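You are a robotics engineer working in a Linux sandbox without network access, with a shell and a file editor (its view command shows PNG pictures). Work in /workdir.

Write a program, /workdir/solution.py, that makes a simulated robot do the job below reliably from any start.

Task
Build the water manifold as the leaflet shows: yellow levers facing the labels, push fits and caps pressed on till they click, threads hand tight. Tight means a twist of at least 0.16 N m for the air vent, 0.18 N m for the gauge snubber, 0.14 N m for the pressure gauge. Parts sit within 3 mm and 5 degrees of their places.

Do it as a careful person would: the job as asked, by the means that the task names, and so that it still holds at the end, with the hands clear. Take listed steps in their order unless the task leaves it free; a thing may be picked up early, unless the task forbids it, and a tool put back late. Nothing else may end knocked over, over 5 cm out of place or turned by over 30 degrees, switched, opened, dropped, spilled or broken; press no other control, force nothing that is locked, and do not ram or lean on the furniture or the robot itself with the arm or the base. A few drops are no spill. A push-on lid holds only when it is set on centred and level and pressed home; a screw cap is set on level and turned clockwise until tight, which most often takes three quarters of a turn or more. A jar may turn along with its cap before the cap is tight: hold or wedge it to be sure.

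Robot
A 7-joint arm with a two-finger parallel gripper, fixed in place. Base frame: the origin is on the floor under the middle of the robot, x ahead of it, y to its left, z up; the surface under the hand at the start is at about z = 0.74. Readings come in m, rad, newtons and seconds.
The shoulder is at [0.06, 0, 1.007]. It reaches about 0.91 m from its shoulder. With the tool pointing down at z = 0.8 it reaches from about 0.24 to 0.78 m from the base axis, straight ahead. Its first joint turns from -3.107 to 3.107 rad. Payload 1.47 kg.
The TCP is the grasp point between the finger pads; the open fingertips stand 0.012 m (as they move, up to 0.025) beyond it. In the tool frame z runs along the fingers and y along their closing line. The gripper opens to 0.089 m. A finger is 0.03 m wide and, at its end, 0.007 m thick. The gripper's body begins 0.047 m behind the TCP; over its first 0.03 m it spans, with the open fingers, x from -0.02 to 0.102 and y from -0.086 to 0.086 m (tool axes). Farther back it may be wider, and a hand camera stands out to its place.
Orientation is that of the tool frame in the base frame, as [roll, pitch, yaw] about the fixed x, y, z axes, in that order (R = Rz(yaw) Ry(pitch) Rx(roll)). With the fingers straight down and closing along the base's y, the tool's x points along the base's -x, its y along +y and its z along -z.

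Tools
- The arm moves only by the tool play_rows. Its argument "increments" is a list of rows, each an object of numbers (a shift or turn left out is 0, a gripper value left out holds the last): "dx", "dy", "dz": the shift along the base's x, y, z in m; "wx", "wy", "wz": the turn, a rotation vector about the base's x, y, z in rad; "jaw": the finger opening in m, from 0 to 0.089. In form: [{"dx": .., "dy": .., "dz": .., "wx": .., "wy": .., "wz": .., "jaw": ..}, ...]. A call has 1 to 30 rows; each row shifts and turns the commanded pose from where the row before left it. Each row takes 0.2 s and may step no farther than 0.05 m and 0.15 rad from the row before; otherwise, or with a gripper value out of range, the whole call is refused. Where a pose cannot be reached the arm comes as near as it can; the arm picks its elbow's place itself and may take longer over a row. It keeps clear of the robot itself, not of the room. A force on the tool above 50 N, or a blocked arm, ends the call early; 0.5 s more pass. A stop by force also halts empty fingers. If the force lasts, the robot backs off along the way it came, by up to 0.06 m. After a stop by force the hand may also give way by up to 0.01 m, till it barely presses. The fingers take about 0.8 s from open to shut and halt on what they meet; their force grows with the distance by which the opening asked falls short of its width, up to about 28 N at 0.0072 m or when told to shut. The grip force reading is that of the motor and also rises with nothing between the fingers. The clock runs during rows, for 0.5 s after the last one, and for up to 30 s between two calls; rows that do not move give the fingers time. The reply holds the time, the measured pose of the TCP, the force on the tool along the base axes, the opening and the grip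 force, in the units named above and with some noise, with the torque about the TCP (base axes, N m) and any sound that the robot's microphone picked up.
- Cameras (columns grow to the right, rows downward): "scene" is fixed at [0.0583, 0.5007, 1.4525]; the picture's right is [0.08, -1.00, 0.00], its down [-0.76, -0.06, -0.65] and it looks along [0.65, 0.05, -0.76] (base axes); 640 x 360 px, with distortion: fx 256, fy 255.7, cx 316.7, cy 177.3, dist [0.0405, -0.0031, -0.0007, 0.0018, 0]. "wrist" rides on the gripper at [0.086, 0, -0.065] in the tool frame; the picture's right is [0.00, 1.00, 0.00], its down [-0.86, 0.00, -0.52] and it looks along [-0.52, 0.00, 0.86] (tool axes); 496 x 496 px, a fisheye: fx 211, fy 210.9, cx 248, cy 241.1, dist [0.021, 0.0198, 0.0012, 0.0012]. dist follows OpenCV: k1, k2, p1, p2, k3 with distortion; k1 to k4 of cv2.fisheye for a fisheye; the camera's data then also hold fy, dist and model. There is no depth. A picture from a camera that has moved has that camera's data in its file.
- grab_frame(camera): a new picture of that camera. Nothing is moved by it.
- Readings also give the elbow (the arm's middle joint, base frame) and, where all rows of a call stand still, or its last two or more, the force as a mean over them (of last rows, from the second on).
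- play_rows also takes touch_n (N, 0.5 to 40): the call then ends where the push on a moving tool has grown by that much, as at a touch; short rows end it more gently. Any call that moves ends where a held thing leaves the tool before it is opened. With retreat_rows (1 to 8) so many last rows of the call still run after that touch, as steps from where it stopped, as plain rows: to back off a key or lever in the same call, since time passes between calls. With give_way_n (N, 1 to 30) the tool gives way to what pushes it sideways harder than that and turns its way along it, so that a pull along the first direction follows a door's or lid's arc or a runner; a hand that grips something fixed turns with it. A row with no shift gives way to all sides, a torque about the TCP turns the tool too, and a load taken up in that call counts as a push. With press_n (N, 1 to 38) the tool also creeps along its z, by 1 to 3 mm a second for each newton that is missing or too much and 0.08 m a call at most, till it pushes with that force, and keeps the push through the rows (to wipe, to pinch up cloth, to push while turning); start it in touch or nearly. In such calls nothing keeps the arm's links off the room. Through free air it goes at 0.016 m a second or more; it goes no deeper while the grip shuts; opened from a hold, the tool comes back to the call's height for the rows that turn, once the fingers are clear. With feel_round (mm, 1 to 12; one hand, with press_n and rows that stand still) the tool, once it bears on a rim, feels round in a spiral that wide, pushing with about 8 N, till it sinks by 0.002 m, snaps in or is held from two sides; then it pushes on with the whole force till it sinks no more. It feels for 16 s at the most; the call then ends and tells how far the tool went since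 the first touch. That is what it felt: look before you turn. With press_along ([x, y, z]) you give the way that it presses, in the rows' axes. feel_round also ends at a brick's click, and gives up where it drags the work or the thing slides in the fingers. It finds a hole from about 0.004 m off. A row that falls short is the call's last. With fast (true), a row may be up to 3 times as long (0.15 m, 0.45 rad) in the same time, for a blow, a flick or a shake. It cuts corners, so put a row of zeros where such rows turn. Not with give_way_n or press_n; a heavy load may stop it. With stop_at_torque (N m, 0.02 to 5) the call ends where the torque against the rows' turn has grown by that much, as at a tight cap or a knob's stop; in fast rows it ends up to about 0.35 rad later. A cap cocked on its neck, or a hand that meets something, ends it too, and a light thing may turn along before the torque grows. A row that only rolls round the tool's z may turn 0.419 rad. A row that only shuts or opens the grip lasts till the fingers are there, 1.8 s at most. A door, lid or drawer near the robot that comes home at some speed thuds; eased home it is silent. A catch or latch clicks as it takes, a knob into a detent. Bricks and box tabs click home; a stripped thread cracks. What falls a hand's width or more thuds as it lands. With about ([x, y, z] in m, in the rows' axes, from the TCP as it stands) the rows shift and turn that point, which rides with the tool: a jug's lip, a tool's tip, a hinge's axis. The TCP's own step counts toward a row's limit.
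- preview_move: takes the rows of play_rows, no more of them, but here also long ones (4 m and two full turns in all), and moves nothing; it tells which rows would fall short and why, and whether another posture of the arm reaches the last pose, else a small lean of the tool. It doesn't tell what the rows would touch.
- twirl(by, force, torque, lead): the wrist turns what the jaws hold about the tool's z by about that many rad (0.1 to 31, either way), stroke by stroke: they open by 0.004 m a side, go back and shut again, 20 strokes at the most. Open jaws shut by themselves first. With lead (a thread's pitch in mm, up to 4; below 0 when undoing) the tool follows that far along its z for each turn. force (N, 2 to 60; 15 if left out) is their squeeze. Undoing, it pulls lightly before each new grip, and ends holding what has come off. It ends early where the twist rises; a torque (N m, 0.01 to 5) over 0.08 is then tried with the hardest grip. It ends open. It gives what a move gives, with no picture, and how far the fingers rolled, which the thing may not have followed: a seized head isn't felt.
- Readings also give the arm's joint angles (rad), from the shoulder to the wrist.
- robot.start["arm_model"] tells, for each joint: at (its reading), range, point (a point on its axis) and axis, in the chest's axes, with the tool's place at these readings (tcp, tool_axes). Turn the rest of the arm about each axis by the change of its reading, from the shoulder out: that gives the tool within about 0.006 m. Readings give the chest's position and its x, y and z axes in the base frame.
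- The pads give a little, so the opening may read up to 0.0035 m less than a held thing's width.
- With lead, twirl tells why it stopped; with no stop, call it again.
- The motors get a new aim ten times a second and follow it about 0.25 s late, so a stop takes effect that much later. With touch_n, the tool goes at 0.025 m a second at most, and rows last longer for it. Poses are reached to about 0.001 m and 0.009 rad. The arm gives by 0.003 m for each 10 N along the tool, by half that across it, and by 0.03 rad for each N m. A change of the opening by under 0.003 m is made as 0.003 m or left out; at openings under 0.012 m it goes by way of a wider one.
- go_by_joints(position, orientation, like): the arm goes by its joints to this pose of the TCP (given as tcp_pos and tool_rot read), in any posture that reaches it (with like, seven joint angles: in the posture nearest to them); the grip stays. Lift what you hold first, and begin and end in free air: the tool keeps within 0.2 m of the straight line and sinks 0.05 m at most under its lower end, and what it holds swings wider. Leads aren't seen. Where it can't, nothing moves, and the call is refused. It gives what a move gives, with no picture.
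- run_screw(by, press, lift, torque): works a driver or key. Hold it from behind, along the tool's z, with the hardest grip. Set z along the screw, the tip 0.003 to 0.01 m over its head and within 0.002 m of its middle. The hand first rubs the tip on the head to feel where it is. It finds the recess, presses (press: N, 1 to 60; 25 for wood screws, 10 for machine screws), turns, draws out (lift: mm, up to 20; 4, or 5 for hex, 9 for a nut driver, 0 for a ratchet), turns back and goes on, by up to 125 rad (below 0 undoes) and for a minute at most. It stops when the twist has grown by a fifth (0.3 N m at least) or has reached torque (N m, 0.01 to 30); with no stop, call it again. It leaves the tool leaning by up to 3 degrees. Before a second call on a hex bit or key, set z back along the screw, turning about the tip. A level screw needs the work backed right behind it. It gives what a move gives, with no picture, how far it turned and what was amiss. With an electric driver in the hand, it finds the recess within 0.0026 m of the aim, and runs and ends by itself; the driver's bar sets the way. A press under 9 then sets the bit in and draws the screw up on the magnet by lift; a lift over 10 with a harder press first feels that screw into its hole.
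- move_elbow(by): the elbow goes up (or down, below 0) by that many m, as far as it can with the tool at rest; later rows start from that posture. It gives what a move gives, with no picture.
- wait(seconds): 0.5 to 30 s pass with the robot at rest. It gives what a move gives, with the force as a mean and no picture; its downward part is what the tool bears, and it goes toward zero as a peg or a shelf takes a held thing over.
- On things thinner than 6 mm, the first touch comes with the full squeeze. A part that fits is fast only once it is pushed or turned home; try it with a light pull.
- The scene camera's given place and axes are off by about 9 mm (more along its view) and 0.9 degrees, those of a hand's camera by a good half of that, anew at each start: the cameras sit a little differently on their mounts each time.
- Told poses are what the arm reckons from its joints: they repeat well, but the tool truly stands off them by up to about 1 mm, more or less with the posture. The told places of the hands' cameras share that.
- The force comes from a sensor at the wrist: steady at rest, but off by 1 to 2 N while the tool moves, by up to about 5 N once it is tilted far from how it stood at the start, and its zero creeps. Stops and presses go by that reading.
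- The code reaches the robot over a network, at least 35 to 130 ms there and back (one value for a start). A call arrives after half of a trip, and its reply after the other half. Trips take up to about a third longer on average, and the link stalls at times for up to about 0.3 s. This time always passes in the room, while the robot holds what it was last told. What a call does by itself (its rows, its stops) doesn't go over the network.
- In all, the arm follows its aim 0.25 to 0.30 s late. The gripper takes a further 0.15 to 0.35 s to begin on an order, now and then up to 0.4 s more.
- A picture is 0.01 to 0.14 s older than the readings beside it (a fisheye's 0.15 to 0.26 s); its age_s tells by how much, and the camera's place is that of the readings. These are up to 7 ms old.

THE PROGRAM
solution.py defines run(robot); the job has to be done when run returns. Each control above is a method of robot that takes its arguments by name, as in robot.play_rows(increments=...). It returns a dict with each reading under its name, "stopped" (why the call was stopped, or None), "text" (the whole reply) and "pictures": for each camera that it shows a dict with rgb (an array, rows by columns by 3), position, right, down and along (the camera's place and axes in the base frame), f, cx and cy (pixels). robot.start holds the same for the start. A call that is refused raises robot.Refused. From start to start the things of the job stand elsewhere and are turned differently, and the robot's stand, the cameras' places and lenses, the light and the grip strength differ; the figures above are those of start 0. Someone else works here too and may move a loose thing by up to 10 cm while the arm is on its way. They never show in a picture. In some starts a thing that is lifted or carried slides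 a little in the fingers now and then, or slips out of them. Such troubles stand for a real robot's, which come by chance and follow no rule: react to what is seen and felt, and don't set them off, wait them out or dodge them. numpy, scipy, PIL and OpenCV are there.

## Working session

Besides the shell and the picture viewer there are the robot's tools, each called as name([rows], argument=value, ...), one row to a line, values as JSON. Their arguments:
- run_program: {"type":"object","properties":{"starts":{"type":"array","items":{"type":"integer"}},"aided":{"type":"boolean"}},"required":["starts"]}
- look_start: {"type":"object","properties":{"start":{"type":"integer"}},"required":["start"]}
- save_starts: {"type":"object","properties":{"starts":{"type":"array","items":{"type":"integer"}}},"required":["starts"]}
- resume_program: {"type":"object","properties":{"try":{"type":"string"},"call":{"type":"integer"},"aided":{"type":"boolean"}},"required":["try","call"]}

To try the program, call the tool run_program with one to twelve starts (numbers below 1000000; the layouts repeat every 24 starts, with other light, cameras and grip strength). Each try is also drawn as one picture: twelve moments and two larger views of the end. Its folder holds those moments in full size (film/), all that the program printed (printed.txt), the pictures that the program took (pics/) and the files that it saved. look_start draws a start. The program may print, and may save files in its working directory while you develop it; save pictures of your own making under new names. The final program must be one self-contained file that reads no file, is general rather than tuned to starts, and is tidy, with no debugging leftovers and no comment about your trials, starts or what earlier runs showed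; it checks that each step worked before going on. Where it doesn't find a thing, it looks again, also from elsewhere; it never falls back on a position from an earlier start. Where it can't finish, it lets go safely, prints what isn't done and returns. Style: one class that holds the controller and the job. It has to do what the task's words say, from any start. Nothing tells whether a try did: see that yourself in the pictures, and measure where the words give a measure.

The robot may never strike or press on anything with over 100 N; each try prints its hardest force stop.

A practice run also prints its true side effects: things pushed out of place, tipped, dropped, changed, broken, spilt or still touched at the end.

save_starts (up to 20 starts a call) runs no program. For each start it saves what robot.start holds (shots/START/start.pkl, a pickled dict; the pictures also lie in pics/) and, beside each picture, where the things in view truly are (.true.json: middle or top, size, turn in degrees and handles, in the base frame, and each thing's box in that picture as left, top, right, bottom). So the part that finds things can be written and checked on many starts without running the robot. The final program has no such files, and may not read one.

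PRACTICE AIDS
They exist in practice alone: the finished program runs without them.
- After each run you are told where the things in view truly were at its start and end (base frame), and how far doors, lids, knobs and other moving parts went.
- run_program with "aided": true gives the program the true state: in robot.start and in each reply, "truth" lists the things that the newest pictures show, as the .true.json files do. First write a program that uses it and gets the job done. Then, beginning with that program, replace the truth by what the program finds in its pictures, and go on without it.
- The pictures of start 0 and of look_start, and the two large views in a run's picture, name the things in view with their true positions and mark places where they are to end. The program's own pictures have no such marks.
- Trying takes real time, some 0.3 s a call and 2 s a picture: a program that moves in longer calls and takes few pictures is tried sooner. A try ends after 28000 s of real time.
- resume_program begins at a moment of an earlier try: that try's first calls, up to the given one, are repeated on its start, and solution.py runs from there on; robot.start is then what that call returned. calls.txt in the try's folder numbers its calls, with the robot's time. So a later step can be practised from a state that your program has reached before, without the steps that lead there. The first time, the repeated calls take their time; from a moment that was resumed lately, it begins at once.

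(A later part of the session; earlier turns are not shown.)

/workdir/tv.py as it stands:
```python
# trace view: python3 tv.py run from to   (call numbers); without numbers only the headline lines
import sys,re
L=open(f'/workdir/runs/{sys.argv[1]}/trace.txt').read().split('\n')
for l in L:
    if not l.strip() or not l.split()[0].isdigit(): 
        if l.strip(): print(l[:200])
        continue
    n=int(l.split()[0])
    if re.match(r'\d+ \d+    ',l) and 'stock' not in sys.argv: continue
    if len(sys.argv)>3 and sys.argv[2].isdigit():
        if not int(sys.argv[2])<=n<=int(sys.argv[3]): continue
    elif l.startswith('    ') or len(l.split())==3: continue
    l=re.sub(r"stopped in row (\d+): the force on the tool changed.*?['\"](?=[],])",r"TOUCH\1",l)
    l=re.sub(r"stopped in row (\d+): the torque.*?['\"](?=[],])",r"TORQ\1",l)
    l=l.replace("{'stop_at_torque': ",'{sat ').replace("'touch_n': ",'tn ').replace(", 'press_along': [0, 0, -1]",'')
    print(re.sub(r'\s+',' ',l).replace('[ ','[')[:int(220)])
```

```bash
cd /workdir; sed -i 's/        if l.strip(): print(l\[:200\])/        if l.strip() and "tb" in sys.argv: print(l[:200])/; s/\[:int(220)\]/[:300]/' tv.py; python3 tv.py 020_start26 386 397; python3 tv.py 020_start26 410 414; python3 tv.py 020_start25 363 366;python3 tv.py 020_start25 388 394; python3 tv.py 020_start25 414 420; python3 tv.py 020_start29 357 361;  python3 tv.py 020_start29 381 388; python3 tv.py 020_start29 410 415; python3 tv.py 020_start26 448 479
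```

```text
386 823 TRUE red riser off [1.8 0.4 0.2] yaw 1.6 tilt 0
386 823 HOLD red riser str 0 foot fw -0.2 up -0.4 tilt -0.0 yaw -0.0
 387 824.1 1 foot [-103. 0.3 123.3] e [0. 0.2 0.3] F [0.2 0. -0.2] T 0.04 g 17.2 j3 -0.1 
 388 825.4 1 {tn 4} foot [-102.8 0.4 115.9] e [0.2 0.3 18.2] F [0.3 0. -0.2] T 0.04 g 17.2 j3 -0.1 ["TOUCH1]
 389 828.7 2 {'press_n': 9, 'feel_round': 4} foot [-102.8 1.6 99.3] e [0.3 1.4 -16.6] F [0.2 0.1 0.7] T 0.04 g 17.2 j3 -0.0 ['the tool went since the first touch: [0.0, 0.0003, -0.0167]', 'stopped in row 2: it sank and bears again, or is held from two sides; the commanded pose is now the measured on
389 829 press
 390 829.6 1 foot [-102.8 1.8 99.2] e [0. 0.1 4.4] F [-0.5 -2.1 5.3] T 0.05 g 17.2 j3 -0.0 
 391 830.5 1 foot [-102.4 2.3 98.9] e [0.4 0.6 8.1] F [-0.9 -3.2 9.7] T 0.04 g 17.2 j3 -0.0 
 392 831.4 1 foot [-101.8 3.4 98.8] e [0.8 1.6 11.8] F [-1.1 -3. 13.4] T 0.04 g 16.8 j3 -0.0 
 393 832.2 1 foot [-101.6 4.5 98.9] e [1.1 2.9 15.2] F [-1. -3.3 16.5] T 0.03 g 16.8 j3 -0.0 
 394 833.1 1 foot [-101.5 4.8 97.8] e [1.1 2.8 16.8] F [-1.5 -2.9 18.4] T 0.01 g 16.8 j3 -0.0 ['heard: snap']
 395 834.0 1 foot [-101.5 4.6 97.8] e [0. -0.5 -0. ] F [-0.1 -0.2 1.1] T 0.04 g 16.8 j3 -0.0 
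 396 835.3 1 tcp [-104.6 -2.9 176.7] e [0. -0.4 -0.1] F [0.2 0.2 0.2] T 0.04 g 26.8 j3 -0.0 
 397 836.4 1 tcp [-104.2 -2.5 185.2] e [0.4 -0. 0.1] F [0.4 0.2 0. ] T 0.05 g 26.8 j3 -0.0 
410 858 TRUE red riser off [2.6 0.2 -0.4] yaw 1.6 tilt 1
410 858 HOLD red riser str 0 foot fw -0.2 up -0.5 tilt -0.1 yaw 0.1
 411 858.7 1 foot [-52.8 -0.1 123.2] e [-0.1 -0.2 0.2] F [0. 0.5 -0.3] T 0.02 g 17.2 j3 0.2 
 412 860.0 1 {tn 4} foot [-52.6 0.4 117.8] e [0.1 0.3 20. ] F [0.1 0.3 0.7] T 0.03 g 17.2 j3 0.2 ["TOUCH1]
 413 868.4 2 {'press_n': 9, 'feel_round': 4} foot [-57.5 0.6 99.3] e [-4.9 2.3 -18.5] F [-0.1 0.3 1.1] T 0.02 g 17.2 j3 0.2 ['the tool went since the first touch: [-0.0052, 0.002, -0.0185]', 'stopped in row 2: it sank and bears again, or is held from two sides; the commanded pose is now the measured
413 868 press
 414 869.3 1 foot [-57.4 0.7 99.2] e [-0.1 0. 4.7] F [-0.8 -1.8 5.8] T 0.0 g 17.2 j3 0.2 
363 758 TRUE red riser off [-3.6 0.1 -0.2] yaw -44.0 tilt 0
363 758 HOLD red riser str 0 foot fw 0.1 up -0.4 tilt 0.0 yaw 0.0
 364 758.6 1 foot [-52.6 0. 122.5] e [0.2 0. -0.5] F [0.2 -0.3 -0.1] T -0.05 g 17.1 j3 -0.2 
 365 759.9 1 {tn 4} foot [-52.7 0.4 117.7] e [0.4 0.3 19.2] F [-0.4 -0.3 0.9] T -0.08 g 17.1 j3 -0.2 ["TOUCH1]
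 366 777.0 2 {'press_n': 9, 'feel_round': 4} foot [-53.1 1.6 117.1] e [1. 0.6 -0.6] F [-1.9 1.1 7. ] T -0.09 g 17.1 j3 -0.1 ['the tool went since the first touch: [0.0005, 0.0, -0.0008]']
366 777 TROUBLE in enter the red riser doesn't go on
366 777 recover
388 808 TRUE blue riser off [-2.3 0.3 0.6] yaw -43.6 tilt 0
388 808 HOLD blue riser str 0 foot fw 0.2 up 0.5 tilt 0.0 yaw 0.1
 389 809.3 1 foot [-2.6 0.7 123.2] e [0.7 0.5 0.2] F [-0.1 -0.1 0.2] T -0.08 g 17.1 j3 0.0 
 390 810.0 1 foot [-2.7 0.6 123.3] e [1.1 0.6 0.3] F [0. -0.1 0.2] T -0.08 g 17.1 j3 0.0 
 391 810.8 1 foot [-3.3 -0.6 123.1] e [0.3 0.3 0.1] F [0.2 0.2 0.1] T -0.07 g 17.1 j3 0.0 
 392 811.6 1 foot [-3.2 -0.5 123. ] e [-0.1 0.2 -0. ] F [0. 0.2 0. ] T -0.09 g 17.1 j3 0.0 
 393 812.4 1 foot [-2.7 0.6 122.9] e [0.7 0.5 -0.1] F [-0.2 0.2 0.1] T -0.08 g 17.1 j3 0.0 
 394 814.3 1 {tn 4} foot [-3.2 0.6 99.5] e [-0. 0.4 1.4] F [0.3 0.8 1.5] T -0.09 g 17.1 j3 0.0 ["TOUCH1]
394 814 press
414 839 TRUE blue riser off [-2.7 0.2 -0.1] yaw -44.1 tilt 0
414 839 HOLD blue riser str 0 foot fw -0.3 up -0.4 tilt -0.1 yaw -0.1
 415 839.6 1 foot [47.2 -0.1 122.1] e [0.3 -0. -0.9] F [0.5 0.3 -0.1] T -0.08 g 17.1 j3 -0.0 
 416 841.0 1 {tn 4} foot [47. 0.8 115.4] e [0.6 0.8 16.5] F [0. 0.4 -0.1] T -0.09 g 17.1 j3 -0.0 ["TOUCH1]
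 417 859.2 2 {'press_n': 9, 'feel_round': 4} foot [46.5 2.3 98.3] e [0.8 1.1 -17.2] F [-1.7 3.3 8.3] T -0.07 g 17.1 j3 0.0 ['the tool went since the first touch: [0.0, 0.0, -0.001]']
417 859 press
 418 860.0 1 foot [46.7 2.5 98.3] e [1.2 -0.1 9.9] F [-3.8 1.8 13.7] T -0.07 g 17.1 j3 0.0 
 419 860.8 1 foot [47.1 3. 98.1] e [2. -0.5 12.9] F [-4.2 1.3 17.2] T -0.08 g 17.1 j3 0.0 
 420 861.7 1 foot [46.8 3.4 97.2] e [2.4 -0.5 14.5] F [-4.2 0.4 20.3] T -0.03 g 17.1 j3 0.0 ['heard: snap']
357 775 TRUE blue riser off [-1.1 -0.5 0.2] yaw -43.1 tilt 0
357 775 HOLD blue riser str 0 foot fw 0.0 up 0.0 tilt -0.0 yaw 0.0
 358 775.9 1 foot [-2.4 0.1 123.4] e [0.6 -0.3 0.4] F [0.1 0.2 0.2] T 0.0 g 17.3 j3 0.7 
 359 777.5 1 foot [-3.4 -0.2 123.5] e [-0. 0. 0.5] F [0. 0.2 0. ] T 0.0 g 17.3 j3 0.7 
 360 778.8 1 {tn 4} foot [-3. -0.2 116.1] e [0.3 -0.3 18.6] F [-0.2 0.3 0.6] T -0.02 g 17.3 j3 0.7 ["TOUCH1]
 361 797.2 2 {'press_n': 9, 'feel_round': 4} foot [-2.7 1.8 98.3] e [1. 0. -17.9] F [0.2 1.9 7.6] T 0.0 g 17.3 j3 0.7 ['the tool went since the first touch: [0.0005, 0.0, -0.0011]']
361 797 press
381 825 TRUE blue riser off [-1.5 -0.2 -0.2] yaw -43.4 tilt 1
381 825 HOLD blue riser str 0 foot fw 0.1 up -0.4 tilt -0.0 yaw -0.0
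 382 826.1 1 foot [46.4 0.3 123.1] e [-0.3 0.5 0.1] F [0. 0. 0.] T -0.01 g 17.3 j3 1.0 
 383 826.9 1 foot [46.4 0.1 123.2] e [-0.6 0.8 0.2] F [0.2 -0.1 0.2] T 0.0 g 17.3 j3 1.0 
 384 827.7 1 foot [47.9 -0.5 122.9] e [-0.2 -0.3 -0.1] F [0. -0.1 0.2] T -0.01 g 17.3 j3 1.0 
 385 828.6 1 foot [46.5 0.4 122.9] e [-0.3 0.6 -0.1] F [0.2 -0.2 0. ] T 0.0 g 17.3 j3 1.0 
 386 829.4 1 foot [46.4 0.3 122.9] e [-0.4 1. -0.1] F [0.1 -0.3 0.2] T 0.0 g 17.3 j3 1.0 
 387 830.5 1 {tn 4} foot [46.6 -0.2 117.7] e [-0.6 0.7 19.6] F [0. -0.6 1. ] T 0.02 g 17.3 j3 1.0 ["TOUCH1]
 388 847.8 2 {'press_n': 9, 'feel_round': 4} foot [45.8 1.5 116.9] e [-0.1 1.5 -0.9] F [-1.3 1.6 8.7] T -0.03 g 17.3 j3 1.0 ['the tool went since the first touch: [0.0001, 0.0005, -0.001]']
388 848 TROUBLE in enter the blue riser doesn't go on
388 848 recover
410 881 TRUE blue riser off [-1.8 -0.3 0. ] yaw -43.3 tilt 1
410 881 HOLD blue riser str 0 foot fw -0.3 up -0.2 tilt -0.1 yaw -0.1
 411 882.4 1 foot [97.6 0.3 122.1] e [0.6 0. -0.9] F [0.1 -0.2 0.1] T 0.01 g 16.8 j3 0.2 
 412 883.4 1 foot [96.3 -0.1 123. ] e [-0.1 0.5 -0. ] F [0. -0.2 0. ] T 0.0 g 16.8 j3 0.2 
 413 884.2 1 foot [96.6 -0.1 122.8] e [-0.3 0.6 -0.2] F [0.1 -0.1 0.1] T 0.01 g 16.8 j3 0.2 
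 414 885.5 1 {tn 4} foot [97.5 -0.2 117.7] e [0.4 -0.2 19.5] F [-0.1 0. 0.5] T 0.01 g 16.8 j3 0.2 ["TOUCH1]
 415 902.7 2 {'press_n': 9, 'feel_round': 4} foot [96.8 1.2 116.9] e [0.4 0.1 -0.9] F [-1.3 2.9 7.7] T -0.03 g 16.8 j3 0.2 ['the tool went since the first touch: [-0.0003, -0.0001, -0.0011]']
415 903 TROUBLE in enter the blue riser doesn't go on
415 903 recover
448 929 TRUE label bar off [-0.2 -0.1 -0.4] yaw 0.1 tilt 1
448 929 HOLD label bar str 0 foot fw -0.1 up -0.8 tilt -0.1 yaw -0.0
 449 930.5 1 foot [-3.2 0.2 206.2] e [-0.3 0.2 1.2] F [-0.1 0. 0.1] T 0.0 g 32.0 j3 0.2 
 450 932.3 1 {tn 4} foot [-3.5 0.3 176.7] e [-0.5 0.3 -0.1] F [-0.3 0.6 -0.1] T -0.04 g 32.0 j3 0.2 
450 932 slide_on
 451 935.0 10 {tn 6} foot [-3.2 -0. 129. ] e [-0.2 -0. -0. ] F [-0.2 0.1 0.3] T 0.0 g 32.0 j3 0.2 
 452 935.8 1 foot [-3.3 0.1 129.4] e [-0.1 0.1 0.4] F [0. 0.1 0.1] T 0.0 g 32.0 j3 0.2 
 453 937.1 1 tcp [-3.7 0.2 157.2] e [-0.1 0.2 0.5] F [0.1 0.1 1. ] T 0.0 g 41.6 j3 0.2 
 454 938.8 2 tcp [-4.1 -0.8 200.6] e [-0.5 -0.8 -0.4] F [-0.3 0. 0.6] T 0.0 g 41.6 j3 0.2 
 455 943.2 16 tcp [-3.3 -145.3 154.8] e [-0.3 0.1 0.6] F [-0.1 0.3 0.9] T 0.04 g 88.8 j3 0.7 
457 944 INSPECT ('label bar [-3. 0. 116.5] yaw 0.0 tilt 0.0', 'rise -1.5', '0.36') clicked False
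457 944 press_from_above
 458 948.6 9 tcp [-3.6 -4.3 172.7] e [-0.6 0.2 0.2] F [0. 0. 0.6] T 0.08 g 21.6 j3 0.6 
 459 949.5 1 tcp [-3.2 -4.6 172.8] e [-0.6 0.1 0.3] F [-0.1 0. 1. ] T 0.07 g 21.6 j3 0.6 
 460 951.1 1 {tn 5} tcp [-2.5 -4.3 161.1] e [0.1 0.4 6.6] F [0.2 -0.2 0.9] T 0.09 g 21.6 j3 0.6 ["TOUCH1]
460 951 press
 461 952.0 1 tcp [-2.3 -4.1 161. ] e [0.3 0.6 3.9] F [-0.3 -1.5 5.3] T 0.12 g 21.6 j3 0.6 
 462 952.9 1 tcp [-2.3 -4.2 161. ] e [0.3 0.7 7.9] F [-0.9 -2.6 10. ] T 0.1 g 22.0 j3 0.6 
 463 953.8 1 tcp [-2.3 -4. 160.9] e [0.4 1.3 11.6] F [-1.8 -4.8 14.4] T 0.11 g 22.0 j3 0.6 
 464 954.6 1 tcp [-2.3 -4.1 160.8] e [0.7 1.9 14.6] F [-2.1 -4.4 17.6] T 0.12 g 22.0 j3 0.7 
 465 955.5 1 tcp [-2.3 -4.2 160.8] e [1. 2.5 17.2] F [-1.5 -3.1 19.6] T 0.14 g 22.0 j3 0.7 
 466 956.4 1 tcp [-2.3 -4.2 160.8] e [1.2 3. 19.4] F [-2.3 -5.2 23.3] T 0.15 g 22.0 j3 0.7 
 467 957.3 1 tcp [-2.4 -4.3 160.8] e [1.4 3.7 21. ] F [-1.8 -2.5 23.9] T 0.11 g 22.0 j3 0.7 
 468 958.2 1 tcp [-2.4 -4.3 160.7] e [1.7 4.1 22.4] F [-2.3 -3.5 26.7] T 0.13 g 22.0 j3 0.7 
 469 959.1 1 tcp [-2.5 -4.4 160.7] e [1.9 4.5 23.9] F [-1.5 -2.4 27.3] T 0.16 g 22.0 j3 0.7 
 470 959.9 1 tcp [-2.5 -4.4 160.7] e [2.1 4.9 25.4] F [-1.7 -3.6 29.8] T 0.18 g 22.0 j3 0.7 
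 471 960.8 1 tcp [-2.6 -4.5 160.7] e [2.3 5.3 26.9] F [-0.9 -2.3 30.5] T 0.2 g 22.0 j3 0.7 
 472 961.7 1 tcp [-2.6 -4.5 160.6] e [2.4 5.6 28.3] F [-1.2 -3.4 33. ] T 0.22 g 22.4 j3 0.7 
 473 962.6 1 tcp [-2.7 -4.6 160.6] e [2.5 6. 29.8] F [-2.2 -3. 34.1] T 0.19 g 22.4 j3 0.7 
 474 963.4 1 tcp [-2.8 -4.7 161. ] e [-0.1 -0.1 0.4] F [0.7 -0.3 0.3] T 0.11 g 21.6 j3 0.7 
 475 964.3 1 tcp [-3.2 -4.8 179.8] e [-0.5 -0.2 -0.8] F [0.2 0. -0.3] T 0.08 g 21.6 j3 0.7 
 476 965.6 2 tcp [-2.8 -5.1 237.6] e [-0.1 -0.5 -0.1] F [0.1 0.3 -0.3] T 0.07 g 21.6 j3 0.7 
 477 968.7 8 tcp [-3.1 -145.1 154.3] e [-0.1 0.3 0.1] F [0. 0.4 -0.2] T 0.04 g 88.8 j3 0.8 
479 970 INSPECT ('label bar [-2.9 0. 117.2] yaw 0.0 tilt 0.0', 'rise -0.8', '0.36') clicked False
479 970 MOVE fit test cap [89.8 -206.9 0. ] yaw 0.0 tilt 0.0 > [-103. 0. 187.] lean 25 h 4 ahead 0 flat 0 head -45 cost 0.1
479 970 pick
```

```bash
cd /workdir && ls && wc -l src/*.py devlog.py && cat src/a_head.py src/b_geom.py src/c_shapes.py src/c_tool.py src/d_class.py
```

```text
__pycache__
ba.py
ba2.py
base.py
base2.py
build.sh
cal
cam.py
data.py
dev.py
devlog.py
ed.py
fit.py
fit1.py
leaf.npz
meas.py
mock.py
mock2.py
pics
rl.py
runs
shots
showlog.py
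solution.py
src
start0
t1.py
t10.py
t11.py
t12.py
t13.py
t14.py
t15.py
t16.py
t17.py
t18.py
t19.py
t2.py
t20.py
t21.py
t22.py
t23.py
t24.py
t3.py
t4.py
t5.py
t6.py
t7.py
t8.py
t9.py
tr.py
tv.py
v
x0.npy
  138 src/a_head.py
   88 src/b_geom.py
  125 src/c_shapes.py
   68 src/c_tool.py
   21 src/d_class.py
  183 src/e_move.py
  182 src/f_see.py
  150 src/g_parts.py
  142 src/h_plan.py
  251 src/i_job.py
   69 devlog.py
 1417 total
"""Builds the water manifold of the leaflet with a seven-joint arm and a wrist camera."""

import functools
import itertools
from types import SimpleNamespace as Record

import cv2
import numpy as np
from scipy.optimize import least_squares
from scipy.spatial.transform import Rotation

MM = 0.001
DEG = np.pi / 180
UP = np.array([0.0, 0.0, 1.0])
BENCH_HEIGHT = 0.74
WIDE = 0.089
CAMERA = np.array([0.086, 0.0, -0.065])

# The manifold's frame: x from the hot end to the cold end, y away from the labels, z up from the bench.
BENCH = (-0.40, 0.40, -0.38, 0.26)
CELL = 3 * MM
LEAFLET_LEAN = 30 * DEG
PLATE = (0.2, 0.038)
HOT_PORT, COLD_PORT = -0.165, 0.165
STUBS = -0.103 + 0.05 * np.arange(5)
CLAMPS = ((-0.135, (0.8, 0.3)), (-0.076, (0.8, 0.3)), (0.0205, (-0.6, 0.8)), (0.128, (-0.6, 0.8)))

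# Round shapes are stacks of drums: radius, lower and upper height. Boxes are two opposite corners.
STUB = MM * np.array([(10.2, 50, 57.5), (7.9, 57.5, 76.5)])
PORT = MM * np.array([(11.4, 50, 58), (7.9, 58, 68.5)])
LEVER = MM * np.array([(-5.5, -22.5, 23), (5.5, -18.5, 58)])
BAR = MM * np.array([(-124, -16, 0), (124, 16, 14)])
BAR_HOLES = 0.05 * np.arange(-2, 3)

# Tints are log brightness, red against green and blue against green, each compared with the bench's wood.
BRASS, STEEL, WHITE = (-0.2, 0.01, -0.23), (0.0, -0.09, 0.16), (0.65, -0.17, 0.27)
GREY, BORE, HOLE = (-0.4, -0.17, 0.29), (-1.3, 0.12, -0.18), (-0.8, -0.1, 0.15)
RED, BLUE = (-0.7, 0.8, 0.03), (-0.6, -0.37, 0.72)
ORANGE, YELLOW = (0.0, 0.46, -0.38), (-0.1, 0.02, -0.8)
TINT_SPREAD = np.array([0.65, 0.16, 0.2], np.float32)
SURE = 0.06


# The hand's leans in degrees, each with what it costs when ways to do a step are compared.
LEANS = ((25, 0.0), (12, 1.5), (0, 2.5), (38, 3.0))


def make_grip(width, height, lean, cost, ahead=0, centre=(0, 0), flat=False):
    """A way to hold a part, from millimetres and degrees.

    height is where the fingers end above its foot; ahead is how far it sits toward the pads' front edge;
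    centre is the middle of the grip in its own frame; a flat grip closes along the part's y only.
    """
    return Record(width=MM * width, height=MM * height, lean=DEG * lean, cost=cost, ahead=MM * ahead,
                  centre=MM * np.array([*centre, 0]), flat=flat)


def round_grips(width, *heights):
    return [make_grip(width, height, lean, cost + 1.2 * k + ahead / 2, ahead)
            for k, height in enumerate(heights) for lean, cost in LEANS
            for ahead in (0, 8) if not ahead or (k == 0 and lean < 20)]


def make_kind(count, drums, rim, tints, grips, foot=0):
    """A kind of part, from millimetres.

    rim is the radius and height of its plainest circle; tints are rings by inner radius, outer radius,
    height and tint; foot is its height in its rack.
    """
    drums = MM * np.array(drums, float).reshape(-1, 3)
    return Record(count=count, drums=drums, rim=MM * np.array(rim), foot=MM * foot,
                  width=grips[0].width, height=max(drums[:, 2], default=BAR[1, 2]),
                  tints=[(MM * inner, MM * outer, MM * level, tint) for inner, outer, level, tint in tints],
                  grips=sorted(grips, key=lambda grip: grip.cost))


OVER_LEVER = [make_grip(36, 34, lean, cost + 12, centre=(0, -4.5), flat=True) for lean, cost in LEANS]
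ALONG_BAR = [make_grip(32, 3, 0, abs(x) / 30, centre=(x, 0), flat=True) for x in (0, 35, -35, 70, -70, 90, -90, 105, -105)]
KINDS = {
    "gauge snubber": make_kind(1, [(14.3, 0, 25), (8, 25, 36.4)], (14.3, 25),
                               [(10, 13, 25, STEEL), (0, 6, 36.4, BRASS)], round_grips(28.6, 4, 11)),
    "pressure gauge": make_kind(1, [(12, 0, 19), (25, 19, 38)], (24, 38),
                                [(4, 19, 38, WHITE)], round_grips(50, 12, 22)),
    "air vent": make_kind(1, [(12, 0, 20), (18.5, 20, 52), (4, 52, 63)], (18.5, 52),
                          [(7, 16, 52, BRASS)], round_grips(37, 25, 35)),
    "vent cap": make_kind(1, [(8.3, 0, 13)], (8.3, 13), [(0, 6, 13, ORANGE)], round_grips(16.6, 3)),
    "valve": make_kind(5, [(13, 0, 57), (13.5, 57, 60)], (8, 60),
                       [(9.5, 12.5, 60, WHITE), (0, 6, 60, BORE)], round_grips(27, 34, 43) + OVER_LEVER),
    "red riser": make_kind(2, [(8.2, 0, 102)], (7.5, 102),
                           [(0, 5, 102, BRASS), (0, 4, 44, RED)], round_grips(17, 50, 68), 8),
    "blue riser": make_kind(3, [(8.2, 0, 102)], (7.5, 102),
                            [(0, 5, 102, BRASS), (0, 4, 44, BLUE)], round_grips(17, 50, 68), 8),
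    "label bar": make_kind(1, [], (10, 14), [(11.5, 13.5, 14, WHITE), (0, 7, 14, HOLE)], ALONG_BAR),
    "test cap": make_kind(5, [(12.5, 0, 21)], (12.5, 21), [(0, 10, 21, GREY)], round_grips(25, 4, 9)),
}


def make_seat(name, along, entry, home, twist=0.0):
    """Where a part goes: the heights of its foot on entering and when home, and the twist that a thread needs."""
    return Record(name=name, along=along, entry=MM * entry, home=MM * home, twist=twist)


# The leaflet's steps, in order.
SEATS = [
    make_seat("gauge snubber", COLD_PORT, 68.5, 58, 0.18),
    make_seat("pressure gauge", COLD_PORT, 94.5, 84, 0.14),
    make_seat("air vent", HOT_PORT, 68.5, 59, 0.16),
    make_seat("vent cap", HOT_PORT, 122, 113),
    *(make_seat("valve", along, 76.5, 58) for along in STUBS),
    *(make_seat("red riser", along, 118, 98) for along in STUBS[:2]),
    *(make_seat("blue riser", along, 118, 98) for along in STUBS[2:]),
    make_seat("label bar", STUBS[2], 200, 118),
    *(make_seat("test cap", along, 200, 187) for along in STUBS),
]

# The survey's views: the camera's place in the manifold's frame, and the hand's heading and lean in degrees.
SURVEY = [(-0.25, 0.05, 0.27, 30, 34), (-0.13, 0.04, 0.25, -25, 26), (-0.03, 0.0, 0.24, 30, 15),
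          (0.09, 0.03, 0.25, -30, 38), (0.21, 0.02, 0.26, 0, 26), (0.27, -0.12, 0.26, -50, 15),
          (0.24, -0.26, 0.25, -60, 32), (0.12, -0.15, 0.25, 0, 8), (0.09, -0.26, 0.25, 60, 30),
          (0.0, -0.12, 0.25, 45, 10), (-0.05, -0.26, 0.25, -60, 32), (-0.13, -0.09, 0.26, -20, 8),
          (-0.17, -0.26, 0.26, 45, 20), (-0.29, -0.22, 0.26, 45, 32), (-0.26, -0.07, 0.26, 0, 10)]

HEADINGS = np.arange(0, 360, 7.5) * DEG
SLACK = 10 * MM
TIGHT = 2.0
PUSH = 33.0
SPARE_TWIST = 0.18
THREAD_LEAD = 1.6 * MM
MOST_TURNS = 5.5
ATTEMPTS = 4


class Trouble(Exception):
    """A step can't be done as planned."""


class Lost(Trouble):
    """A part isn't where it was thought to be."""


def turn(angle):
    """The rotation about the vertical."""
    c, s = np.cos(angle), np.sin(angle)
    return np.array([[c, -s, 0.0], [s, c, 0.0], [0.0, 0.0, 1.0]])


def rotation(vector):
    return Rotation.from_rotvec(vector).as_matrix()


def rotation_vector(matrix):
    return Rotation.from_matrix(matrix).as_rotvec()


def heading_of(matrix):
    """The direction of a frame's x axis, seen from above."""
    return np.arctan2(matrix[1, 0], matrix[0, 0])


def wrap(angle):
    return (angle + np.pi) % (2 * np.pi) - np.pi


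def unit(vectors):
    return vectors / (np.linalg.norm(vectors, axis=-1, keepdims=True) + 1e-12)


def project(view, points):
    """The pixels at which a view shows points of the base frame."""
    x, y, z = np.moveaxis((points - view.eye) @ view.axes.T, -1, 0)
    lens, k = view.lens, view.lens["dist"]
    if lens["model"] == "fisheye":
        r = np.hypot(x, y) + 1e-9
        t = np.arctan2(r, z)
        scale = t * np.polyval([k[3], k[2], k[1], k[0], 1.0], t * t) / r
    else:
        z = np.maximum(z, 0.3 * np.hypot(x, y) + 1e-6)
        scale = np.polyval([k[4], k[1], k[0], 1.0], (x * x + y * y) / z**2) / z
    return np.stack([x * scale * lens["f"] + lens["cx"], y * scale * lens["fy"] + lens["cy"]], -1)


def fisheye_rays(lens, pixels):
    """The directions of pixels in the axes of a fisheye camera."""
    xy = (pixels - [lens["cx"], lens["cy"]]) / [lens["f"], lens["fy"]]
    angles = np.linspace(0.0, 1.5, 600)
    radii = angles * np.polyval([*lens["dist"][3::-1], 1.0], angles**2)
    t = np.interp(np.linalg.norm(xy, axis=-1), radii, angles)[..., None]
    return np.concatenate([unit(xy) * np.sin(t), np.cos(t)], -1)


def sample(image, pixels):
    """The values of an image at pixels given as rows by columns by 2; zero outside it."""
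    return cv2.remap(image, pixels.astype(np.float32), None, cv2.INTER_LINEAR)


def blur(image, sigma):
    return cv2.GaussianBlur(image, (0, 0), sigma)


def tones(rgb):
    """Log brightness, red against green and blue against green."""
    r, g, b = np.moveaxis(np.log(rgb.astype(np.float32) + 10), -1, 0)
    return np.stack([(r + g + b) / 3, r - g, b - g], -1)


def resemblance(tints, tint):
    """How like a tint some tints are, from 0 to 1, allowing for shade."""
    misfit = (tints - np.float32(tint)) / TINT_SPREAD
    misfit[..., 0] = np.maximum(misfit[..., 0], misfit[..., 0] / -1.6)
    return 1 / (1 + (misfit**2).sum(-1))


def median_where(values, valid):
    """The median over the first axis of the valid values."""
    ordered = np.sort(np.where(valid[..., None], values, np.float32(9)), 0)
    count = valid.sum(0)[None, ..., None]
    return sum(np.take_along_axis(ordered, np.maximum(count - k, 0) // 2, 0)[0] for k in (0, 1)) / 2


def edge_tensor(rgb):
    """Per pixel, the products of the x and y slopes of brightness and colour."""
    r, g, b = np.moveaxis(blur(rgb.astype(np.float32), 0.7), -1, 0)
    grey = (r + g + b) / 3
    dy, dx = np.gradient(np.dstack([grey, 1.5 * (r - g), 1.5 * (b - g)]), axis=(0, 1))
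    tensor = np.dstack([(dx * dx).sum(2), 2 * (dx * dy).sum(2), (dy * dy).sum(2)])
    return tensor / (blur(grey, 5)[..., None] + 15) ** 2


def drum_outline(drums, eye, step=1.5 * MM):
    """Points and tangents of the edges that a stack of coaxial drums shows to an eye."""
    toward = np.arctan2(eye[1], eye[0])
    points, tangents = [], []
    for radius, low, high in drums:
        angles = toward + np.linspace(0, 2 * np.pi, int(2 * np.pi * radius / step), endpoint=False)
        ring = np.c_[np.cos(angles), np.sin(angles), 0 * angles]
        for height in (low, high):
            points.append(radius * ring + height * UP)
            tangents.append(np.cross(UP, ring))
        heights = np.arange(low + step / 2, high, step)[:, None]
        for side in (-1, 1):
            angle = toward + side * np.arccos(min(1.0, radius / (np.hypot(*eye[:2]) + 1e-9)))
            points.append(radius * turn(angle)[:, 0] + heights * UP)
            tangents.append(np.ones_like(heights) * UP)
    points, tangents = np.vstack(points), np.vstack(tangents)
    seen = ~hidden_by_drums(points, eye, drums)
    return points[seen], tangents[seen]


def box_outline(corners, eye, step=1.5 * MM):
    """Points and tangents of the edges that a box shows to an eye."""
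    points, tangents = [], []
    for axis, sides in itertools.product(range(3), itertools.product((0, 1), repeat=2)):
        others = np.delete(np.arange(3), axis)
        if any((eye[k] > corners[side, k]) == side for k, side in zip(others, sides)):
            for value in np.arange(corners[0, axis] + step / 2, corners[1, axis], step):
                points.append(np.insert(corners[sides, others], axis, value))
                tangents.append(np.eye(3)[axis])
    return np.array(points), np.array(tangents)


def circle(radius, height, along=0.0, count=32):
    """Points and tangents of a level circle."""
    angles = np.linspace(0, 2 * np.pi, count, endpoint=False)
    ring = np.c_[np.cos(angles), np.sin(angles), 0 * angles]
    return radius * ring + [along, 0, height], np.cross(UP, ring)


def part_outline(part, view, lever=False):
    """The view with the points and tangents of the edges that a part, or a valve's lever, shows in it."""
    kind, eye = KINDS[part.name], (view.eye - part.pos) @ part.rot
    if lever:
        points, tangents = box_outline(LEVER, eye, 0.7 * MM)
        seen = ~hidden_by_drums(points, eye, kind.drums)
        pieces = [(points[seen], tangents[seen])]
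    elif part.name == "label bar":
        pieces = [box_outline(BAR, eye, 4 * MM)] + [circle(*kind.rim, along) for along in BAR_HOLES]
    else:
        pieces = [drum_outline(kind.drums, eye)] + [circle(*kind.rim)] * (part.name == "valve")
    points, tangents = map(np.vstack, zip(*pieces))
    return view, part.pos + points @ part.rot.T, tangents @ part.rot.T


def hidden_by_drums(points, eye, drums):
    sight = points[:, None] + unit(eye - points)[:, None] * np.geomspace(0.8 * MM, 0.08, 16)[:, None]
    radius, height = np.hypot(sight[..., :1], sight[..., 1:2]), sight[..., 2:]
    return ((radius < drums[:, 0] - 0.2 * MM) & (height > drums[:, 1] - 1e-5) & (height < drums[:, 2])).any((1, 2))


def fit_outline(sights, moves, levels=3):
    """Search the mix of small moves that best lays an outline on the edges in some views.

    sights holds (view, points, tangents); moves(points) gives the points' greatest shift by each move.
    Returns the share of each move, and by how much the edges there run along the outline rather than across.
    """
    def strength(trials, turned=False):
        total = 0.0
        for view, pixels, slopes, (x, y) in prepared:
            weights = np.float32([x * x, x * y, y * y] if turned else [y * y, -x * y, x * x])
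            tensor = sample(view.edges, pixels + np.tensordot(trials, slopes, 1))
            slope = np.sqrt(np.maximum(np.einsum("tpk,kp->tp", tensor, weights), 0))
            total = total + (slope / (slope + 0.15)).sum(1)
        return total / sum(len(pixels) for _, pixels, _, _ in prepared)

    prepared, span, best = [], 1.0, np.zeros(len(moves(np.zeros((1, 3)))))
    for view, points, tangents in sights:
        pixels = project(view, points)
        clear = sample(view.mask, pixels[None])[0] > 0.99 if len(points) else []
        if np.any(clear):
            points, tangents, pixels = points[clear], tangents[clear], pixels[clear]
            slopes = [(project(view, points + 0.1 * move) - pixels) / 0.1 for move in moves(points)]
            prepared.append((view, pixels, np.array(slopes), unit(project(view, points + 1e-5 * tangents) - pixels).T))
    if not prepared:
        return best, 0.0
    count = {1: 25, 2: 17, 3: 11}.get(len(best), 7)
    for _ in range(levels):
        trials = best + span * np.array(list(itertools.product(np.linspace(-1, 1, count), repeat=len(best))))
        best, span = trials[strength(trials).argmax()], span * 2.5 / (count - 1)
    return best, float((strength(best[None]) - strength(best[None], turned=True))[0])


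def peak_offset(surface):
    """Where a correlation surface peaks, from its middle; None if it has no clear peak."""
    _, top, _, (x, y) = cv2.minMaxLoc(surface)
    if top < 0.8 or min(x, y) == 0 or max(x, y) == len(surface) - 1:
        return None
    w = surface[y - 1:y + 2, x - 1:x + 2]
    mixed = (w[2, 2] + w[0, 0] - w[0, 2] - w[2, 0]) / 4
    bend = -np.array([[w[1, 2] + w[1, 0] - 2 * top, mixed], [mixed, w[2, 1] + w[0, 1] - 2 * top]])
    if np.linalg.eigvalsh(bend)[0] < 0.02:
        return None
    return np.linalg.solve(bend, [(w[1, 2] - w[1, 0]) / 2, (w[2, 1] - w[0, 1]) / 2]) + [x, y] - len(surface) // 2


def posts_of(part):
    """A part as an obstacle: upright posts, each by x, y, radius and the height of its top."""
    kind = KINDS[part.name]
    if part.name == "label bar":
        posts = [(x, y, BAR[1, 2], 9 * MM) for x in np.linspace(-0.117, 0.117, 25) for y in (-8 * MM, 8 * MM)]
    else:
        posts = [(0, 0, high, radius) for radius, _, high in kind.drums]
    if part.name == "valve":
        posts += [(x, -20.5 * MM, LEVER[1, 2], 2.5 * MM) for x in (-3.5 * MM, 0, 3.5 * MM)]
    posts = np.array(posts)
    x, y, top = (part.pos + posts[:, :3] @ part.rot.T).T
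    return np.c_[x, y, posts[:, 3], top]


def gap_between(first, second):
    """The least level distance between two sets of posts."""
    distances = np.linalg.norm(first[:, None, :2] - second[:, :2], axis=2)
    return (distances - first[:, 2:3] - second[:, 2]).min()


def hand(heading, lean):
    """The tool's rotation: the camera's side faces the heading, and the fingers lean that way."""
    return rotation(np.multiply.outer(heading, UP)) @ rotation([0, -lean, 0]) @ np.diag([1.0, -1.0, -1.0])


def hand_heading(rot):
    return np.arctan2(rot[..., 0, 1], -rot[..., 1, 1])


def fingertip(gap):
    """How far the fingers reach beyond the TCP."""
    return MM * np.interp(gap / MM, [0, 25, 40, 60, 89], [24.5, 25.4, 24.3, 21.2, 12.3])


@functools.cache
def hand_points(narrow, wide):
    """Points on the hand's underside and flanks, in the tool frame, as the fingers move between two gaps."""
    inner, outer, tip = narrow / 2 / MM, wide / 2 / MM, fingertip(narrow) / MM
    links = 50 + 0.8 * outer
    boxes = [(-15, 15, inner, outer + 7, tip - 18, tip, 5), (-15, 15, inner, outer + 13, -15, tip - 18, 6),
             (-15, 15, outer + 13, outer + 22, -25, -15, 8), (-12, 12, outer + 22, (outer + 22 + links) / 2, -45, -34, 9),
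             (-10, 10, 50, links, -75, -45, 10), (-20, 28, 0, 50, -80, -46, 12), (-31, 35, 0, 50, -130, -80, 16),
             (-53, -31, 0, 16, -115, -80, 12), (35, 68, 0, 7, -115, -85, 12), (68, 108, 0, 18, -95, -55, 12),
             (-42, 42, 0, 42, -260, -130, 21)]
    points = []
    for *limits, step in boxes:
        x, y, z = np.meshgrid(*(np.linspace(low, high, int(np.ceil((high - low) / step)) + 1)
                                for low, high in zip(limits[::2], limits[1::2])))
        shell = (z == z.max()) | (x == x.min()) | (x == x.max())
        points += [np.c_[x[shell], side * y[shell], z[shell]] for side in (-1, 1)]
    return MM * np.vstack(points)


def part_points(name):
    """Points round a part's lower edges, in its own frame."""
    if name == "label bar":
        return np.array([(x, y, 0) for x in np.linspace(*BAR[:, 0], 21) for y in BAR[:, 1]])
    points = [circle(radius, low, count=12)[0] for radius, low, _ in KINDS[name].drums]
    return np.vstack(points + [LEVER[0] * [(1, 1, 1), (-1, 1, 1)]] * (name == "valve"))


def clearance(points, posts, enough=0.02):
    """For each set of points, how near it gets to the posts on coming straight down."""
    room = np.full(len(points), enough)
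    posts = posts[((posts[:, :2] + posts[:, 2:3] + enough > points[..., :2].min((0, 1)))
                   & (posts[:, :2] - posts[:, 2:3] - enough < points[..., :2].max((0, 1)))).all(1)]
    x, y, z = np.float32(np.moveaxis(points[:, np.argsort(points[..., 2].min(0))], -1, 0))
    for post_x, post_y, radius, top in np.float32(posts):
        n = np.searchsorted(z.min(0), top + enough)
        aside = np.sqrt((x[:, :n] - post_x) ** 2 + (y[:, :n] - post_y) ** 2) - radius
        room = np.minimum(room, np.maximum(aside, z[:, :n] - top).min(1, initial=enough))
    return room


def lift_needed(points, posts, margin=0.018):
    """How far some points have to rise to pass over the posts."""
    near = np.linalg.norm(points[:, None, :2] - posts[:, :2], axis=2) < posts[:, 2] + margin
    return (posts[:, 3] + margin - points[:, 2:])[near].max(initial=-1.0)


def tcp_at(part, grip, rot):
    """Where the TCP is when the hand, turned to rot, has a grip on a part."""
    tip = fingertip(grip.width)
    back = (tip - 12 * MM) * np.sin(grip.lean) + grip.ahead
    height = grip.height + tip * np.cos(grip.lean) + 14.5 * MM * np.sin(grip.lean)
    return part.pos + part.rot @ grip.centre + rot @ (np.array([-back, 0, height]) @ hand(0.0, grip.lean))


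class Fitter:
    """The controller and the job."""

    def __init__(self, robot):
        self.robot, self.reply = robot, robot.start
        self.pos, self.rot = self.measured()
        self.jaw, self.tare, self.clicked = WIDE, np.zeros(3), False
        model, chest = robot.start["arm_model"], np.array(robot.start["chest position"])
        self.arm = Record(at=np.array(model["at"]), points=chest + model["point"], axes=unit(np.array(model["axis"])),
                          tcp=chest + model["tcp"], rot=np.transpose(model["tool_axes"]),
                          limits=np.array(model["range"]) + [0.1, -0.1])
        self.arm.limits[3] = 0.68, 3.02
        self.shoulder = self.arm.points[1]
        self.mount = np.zeros(6)
        self.origin, self.yaw = np.array([0.0, 0.0, BENCH_HEIGHT]), 0.0
        self.wood, self.chart = 0.0, None
        self.fixtures = np.array([[0.0, 0.0, 2.0, BENCH_HEIGHT + 0.11]])
        self.clutter = np.zeros((0, 4))
        self.loose, self.fitted, self.held = [], [], None
```

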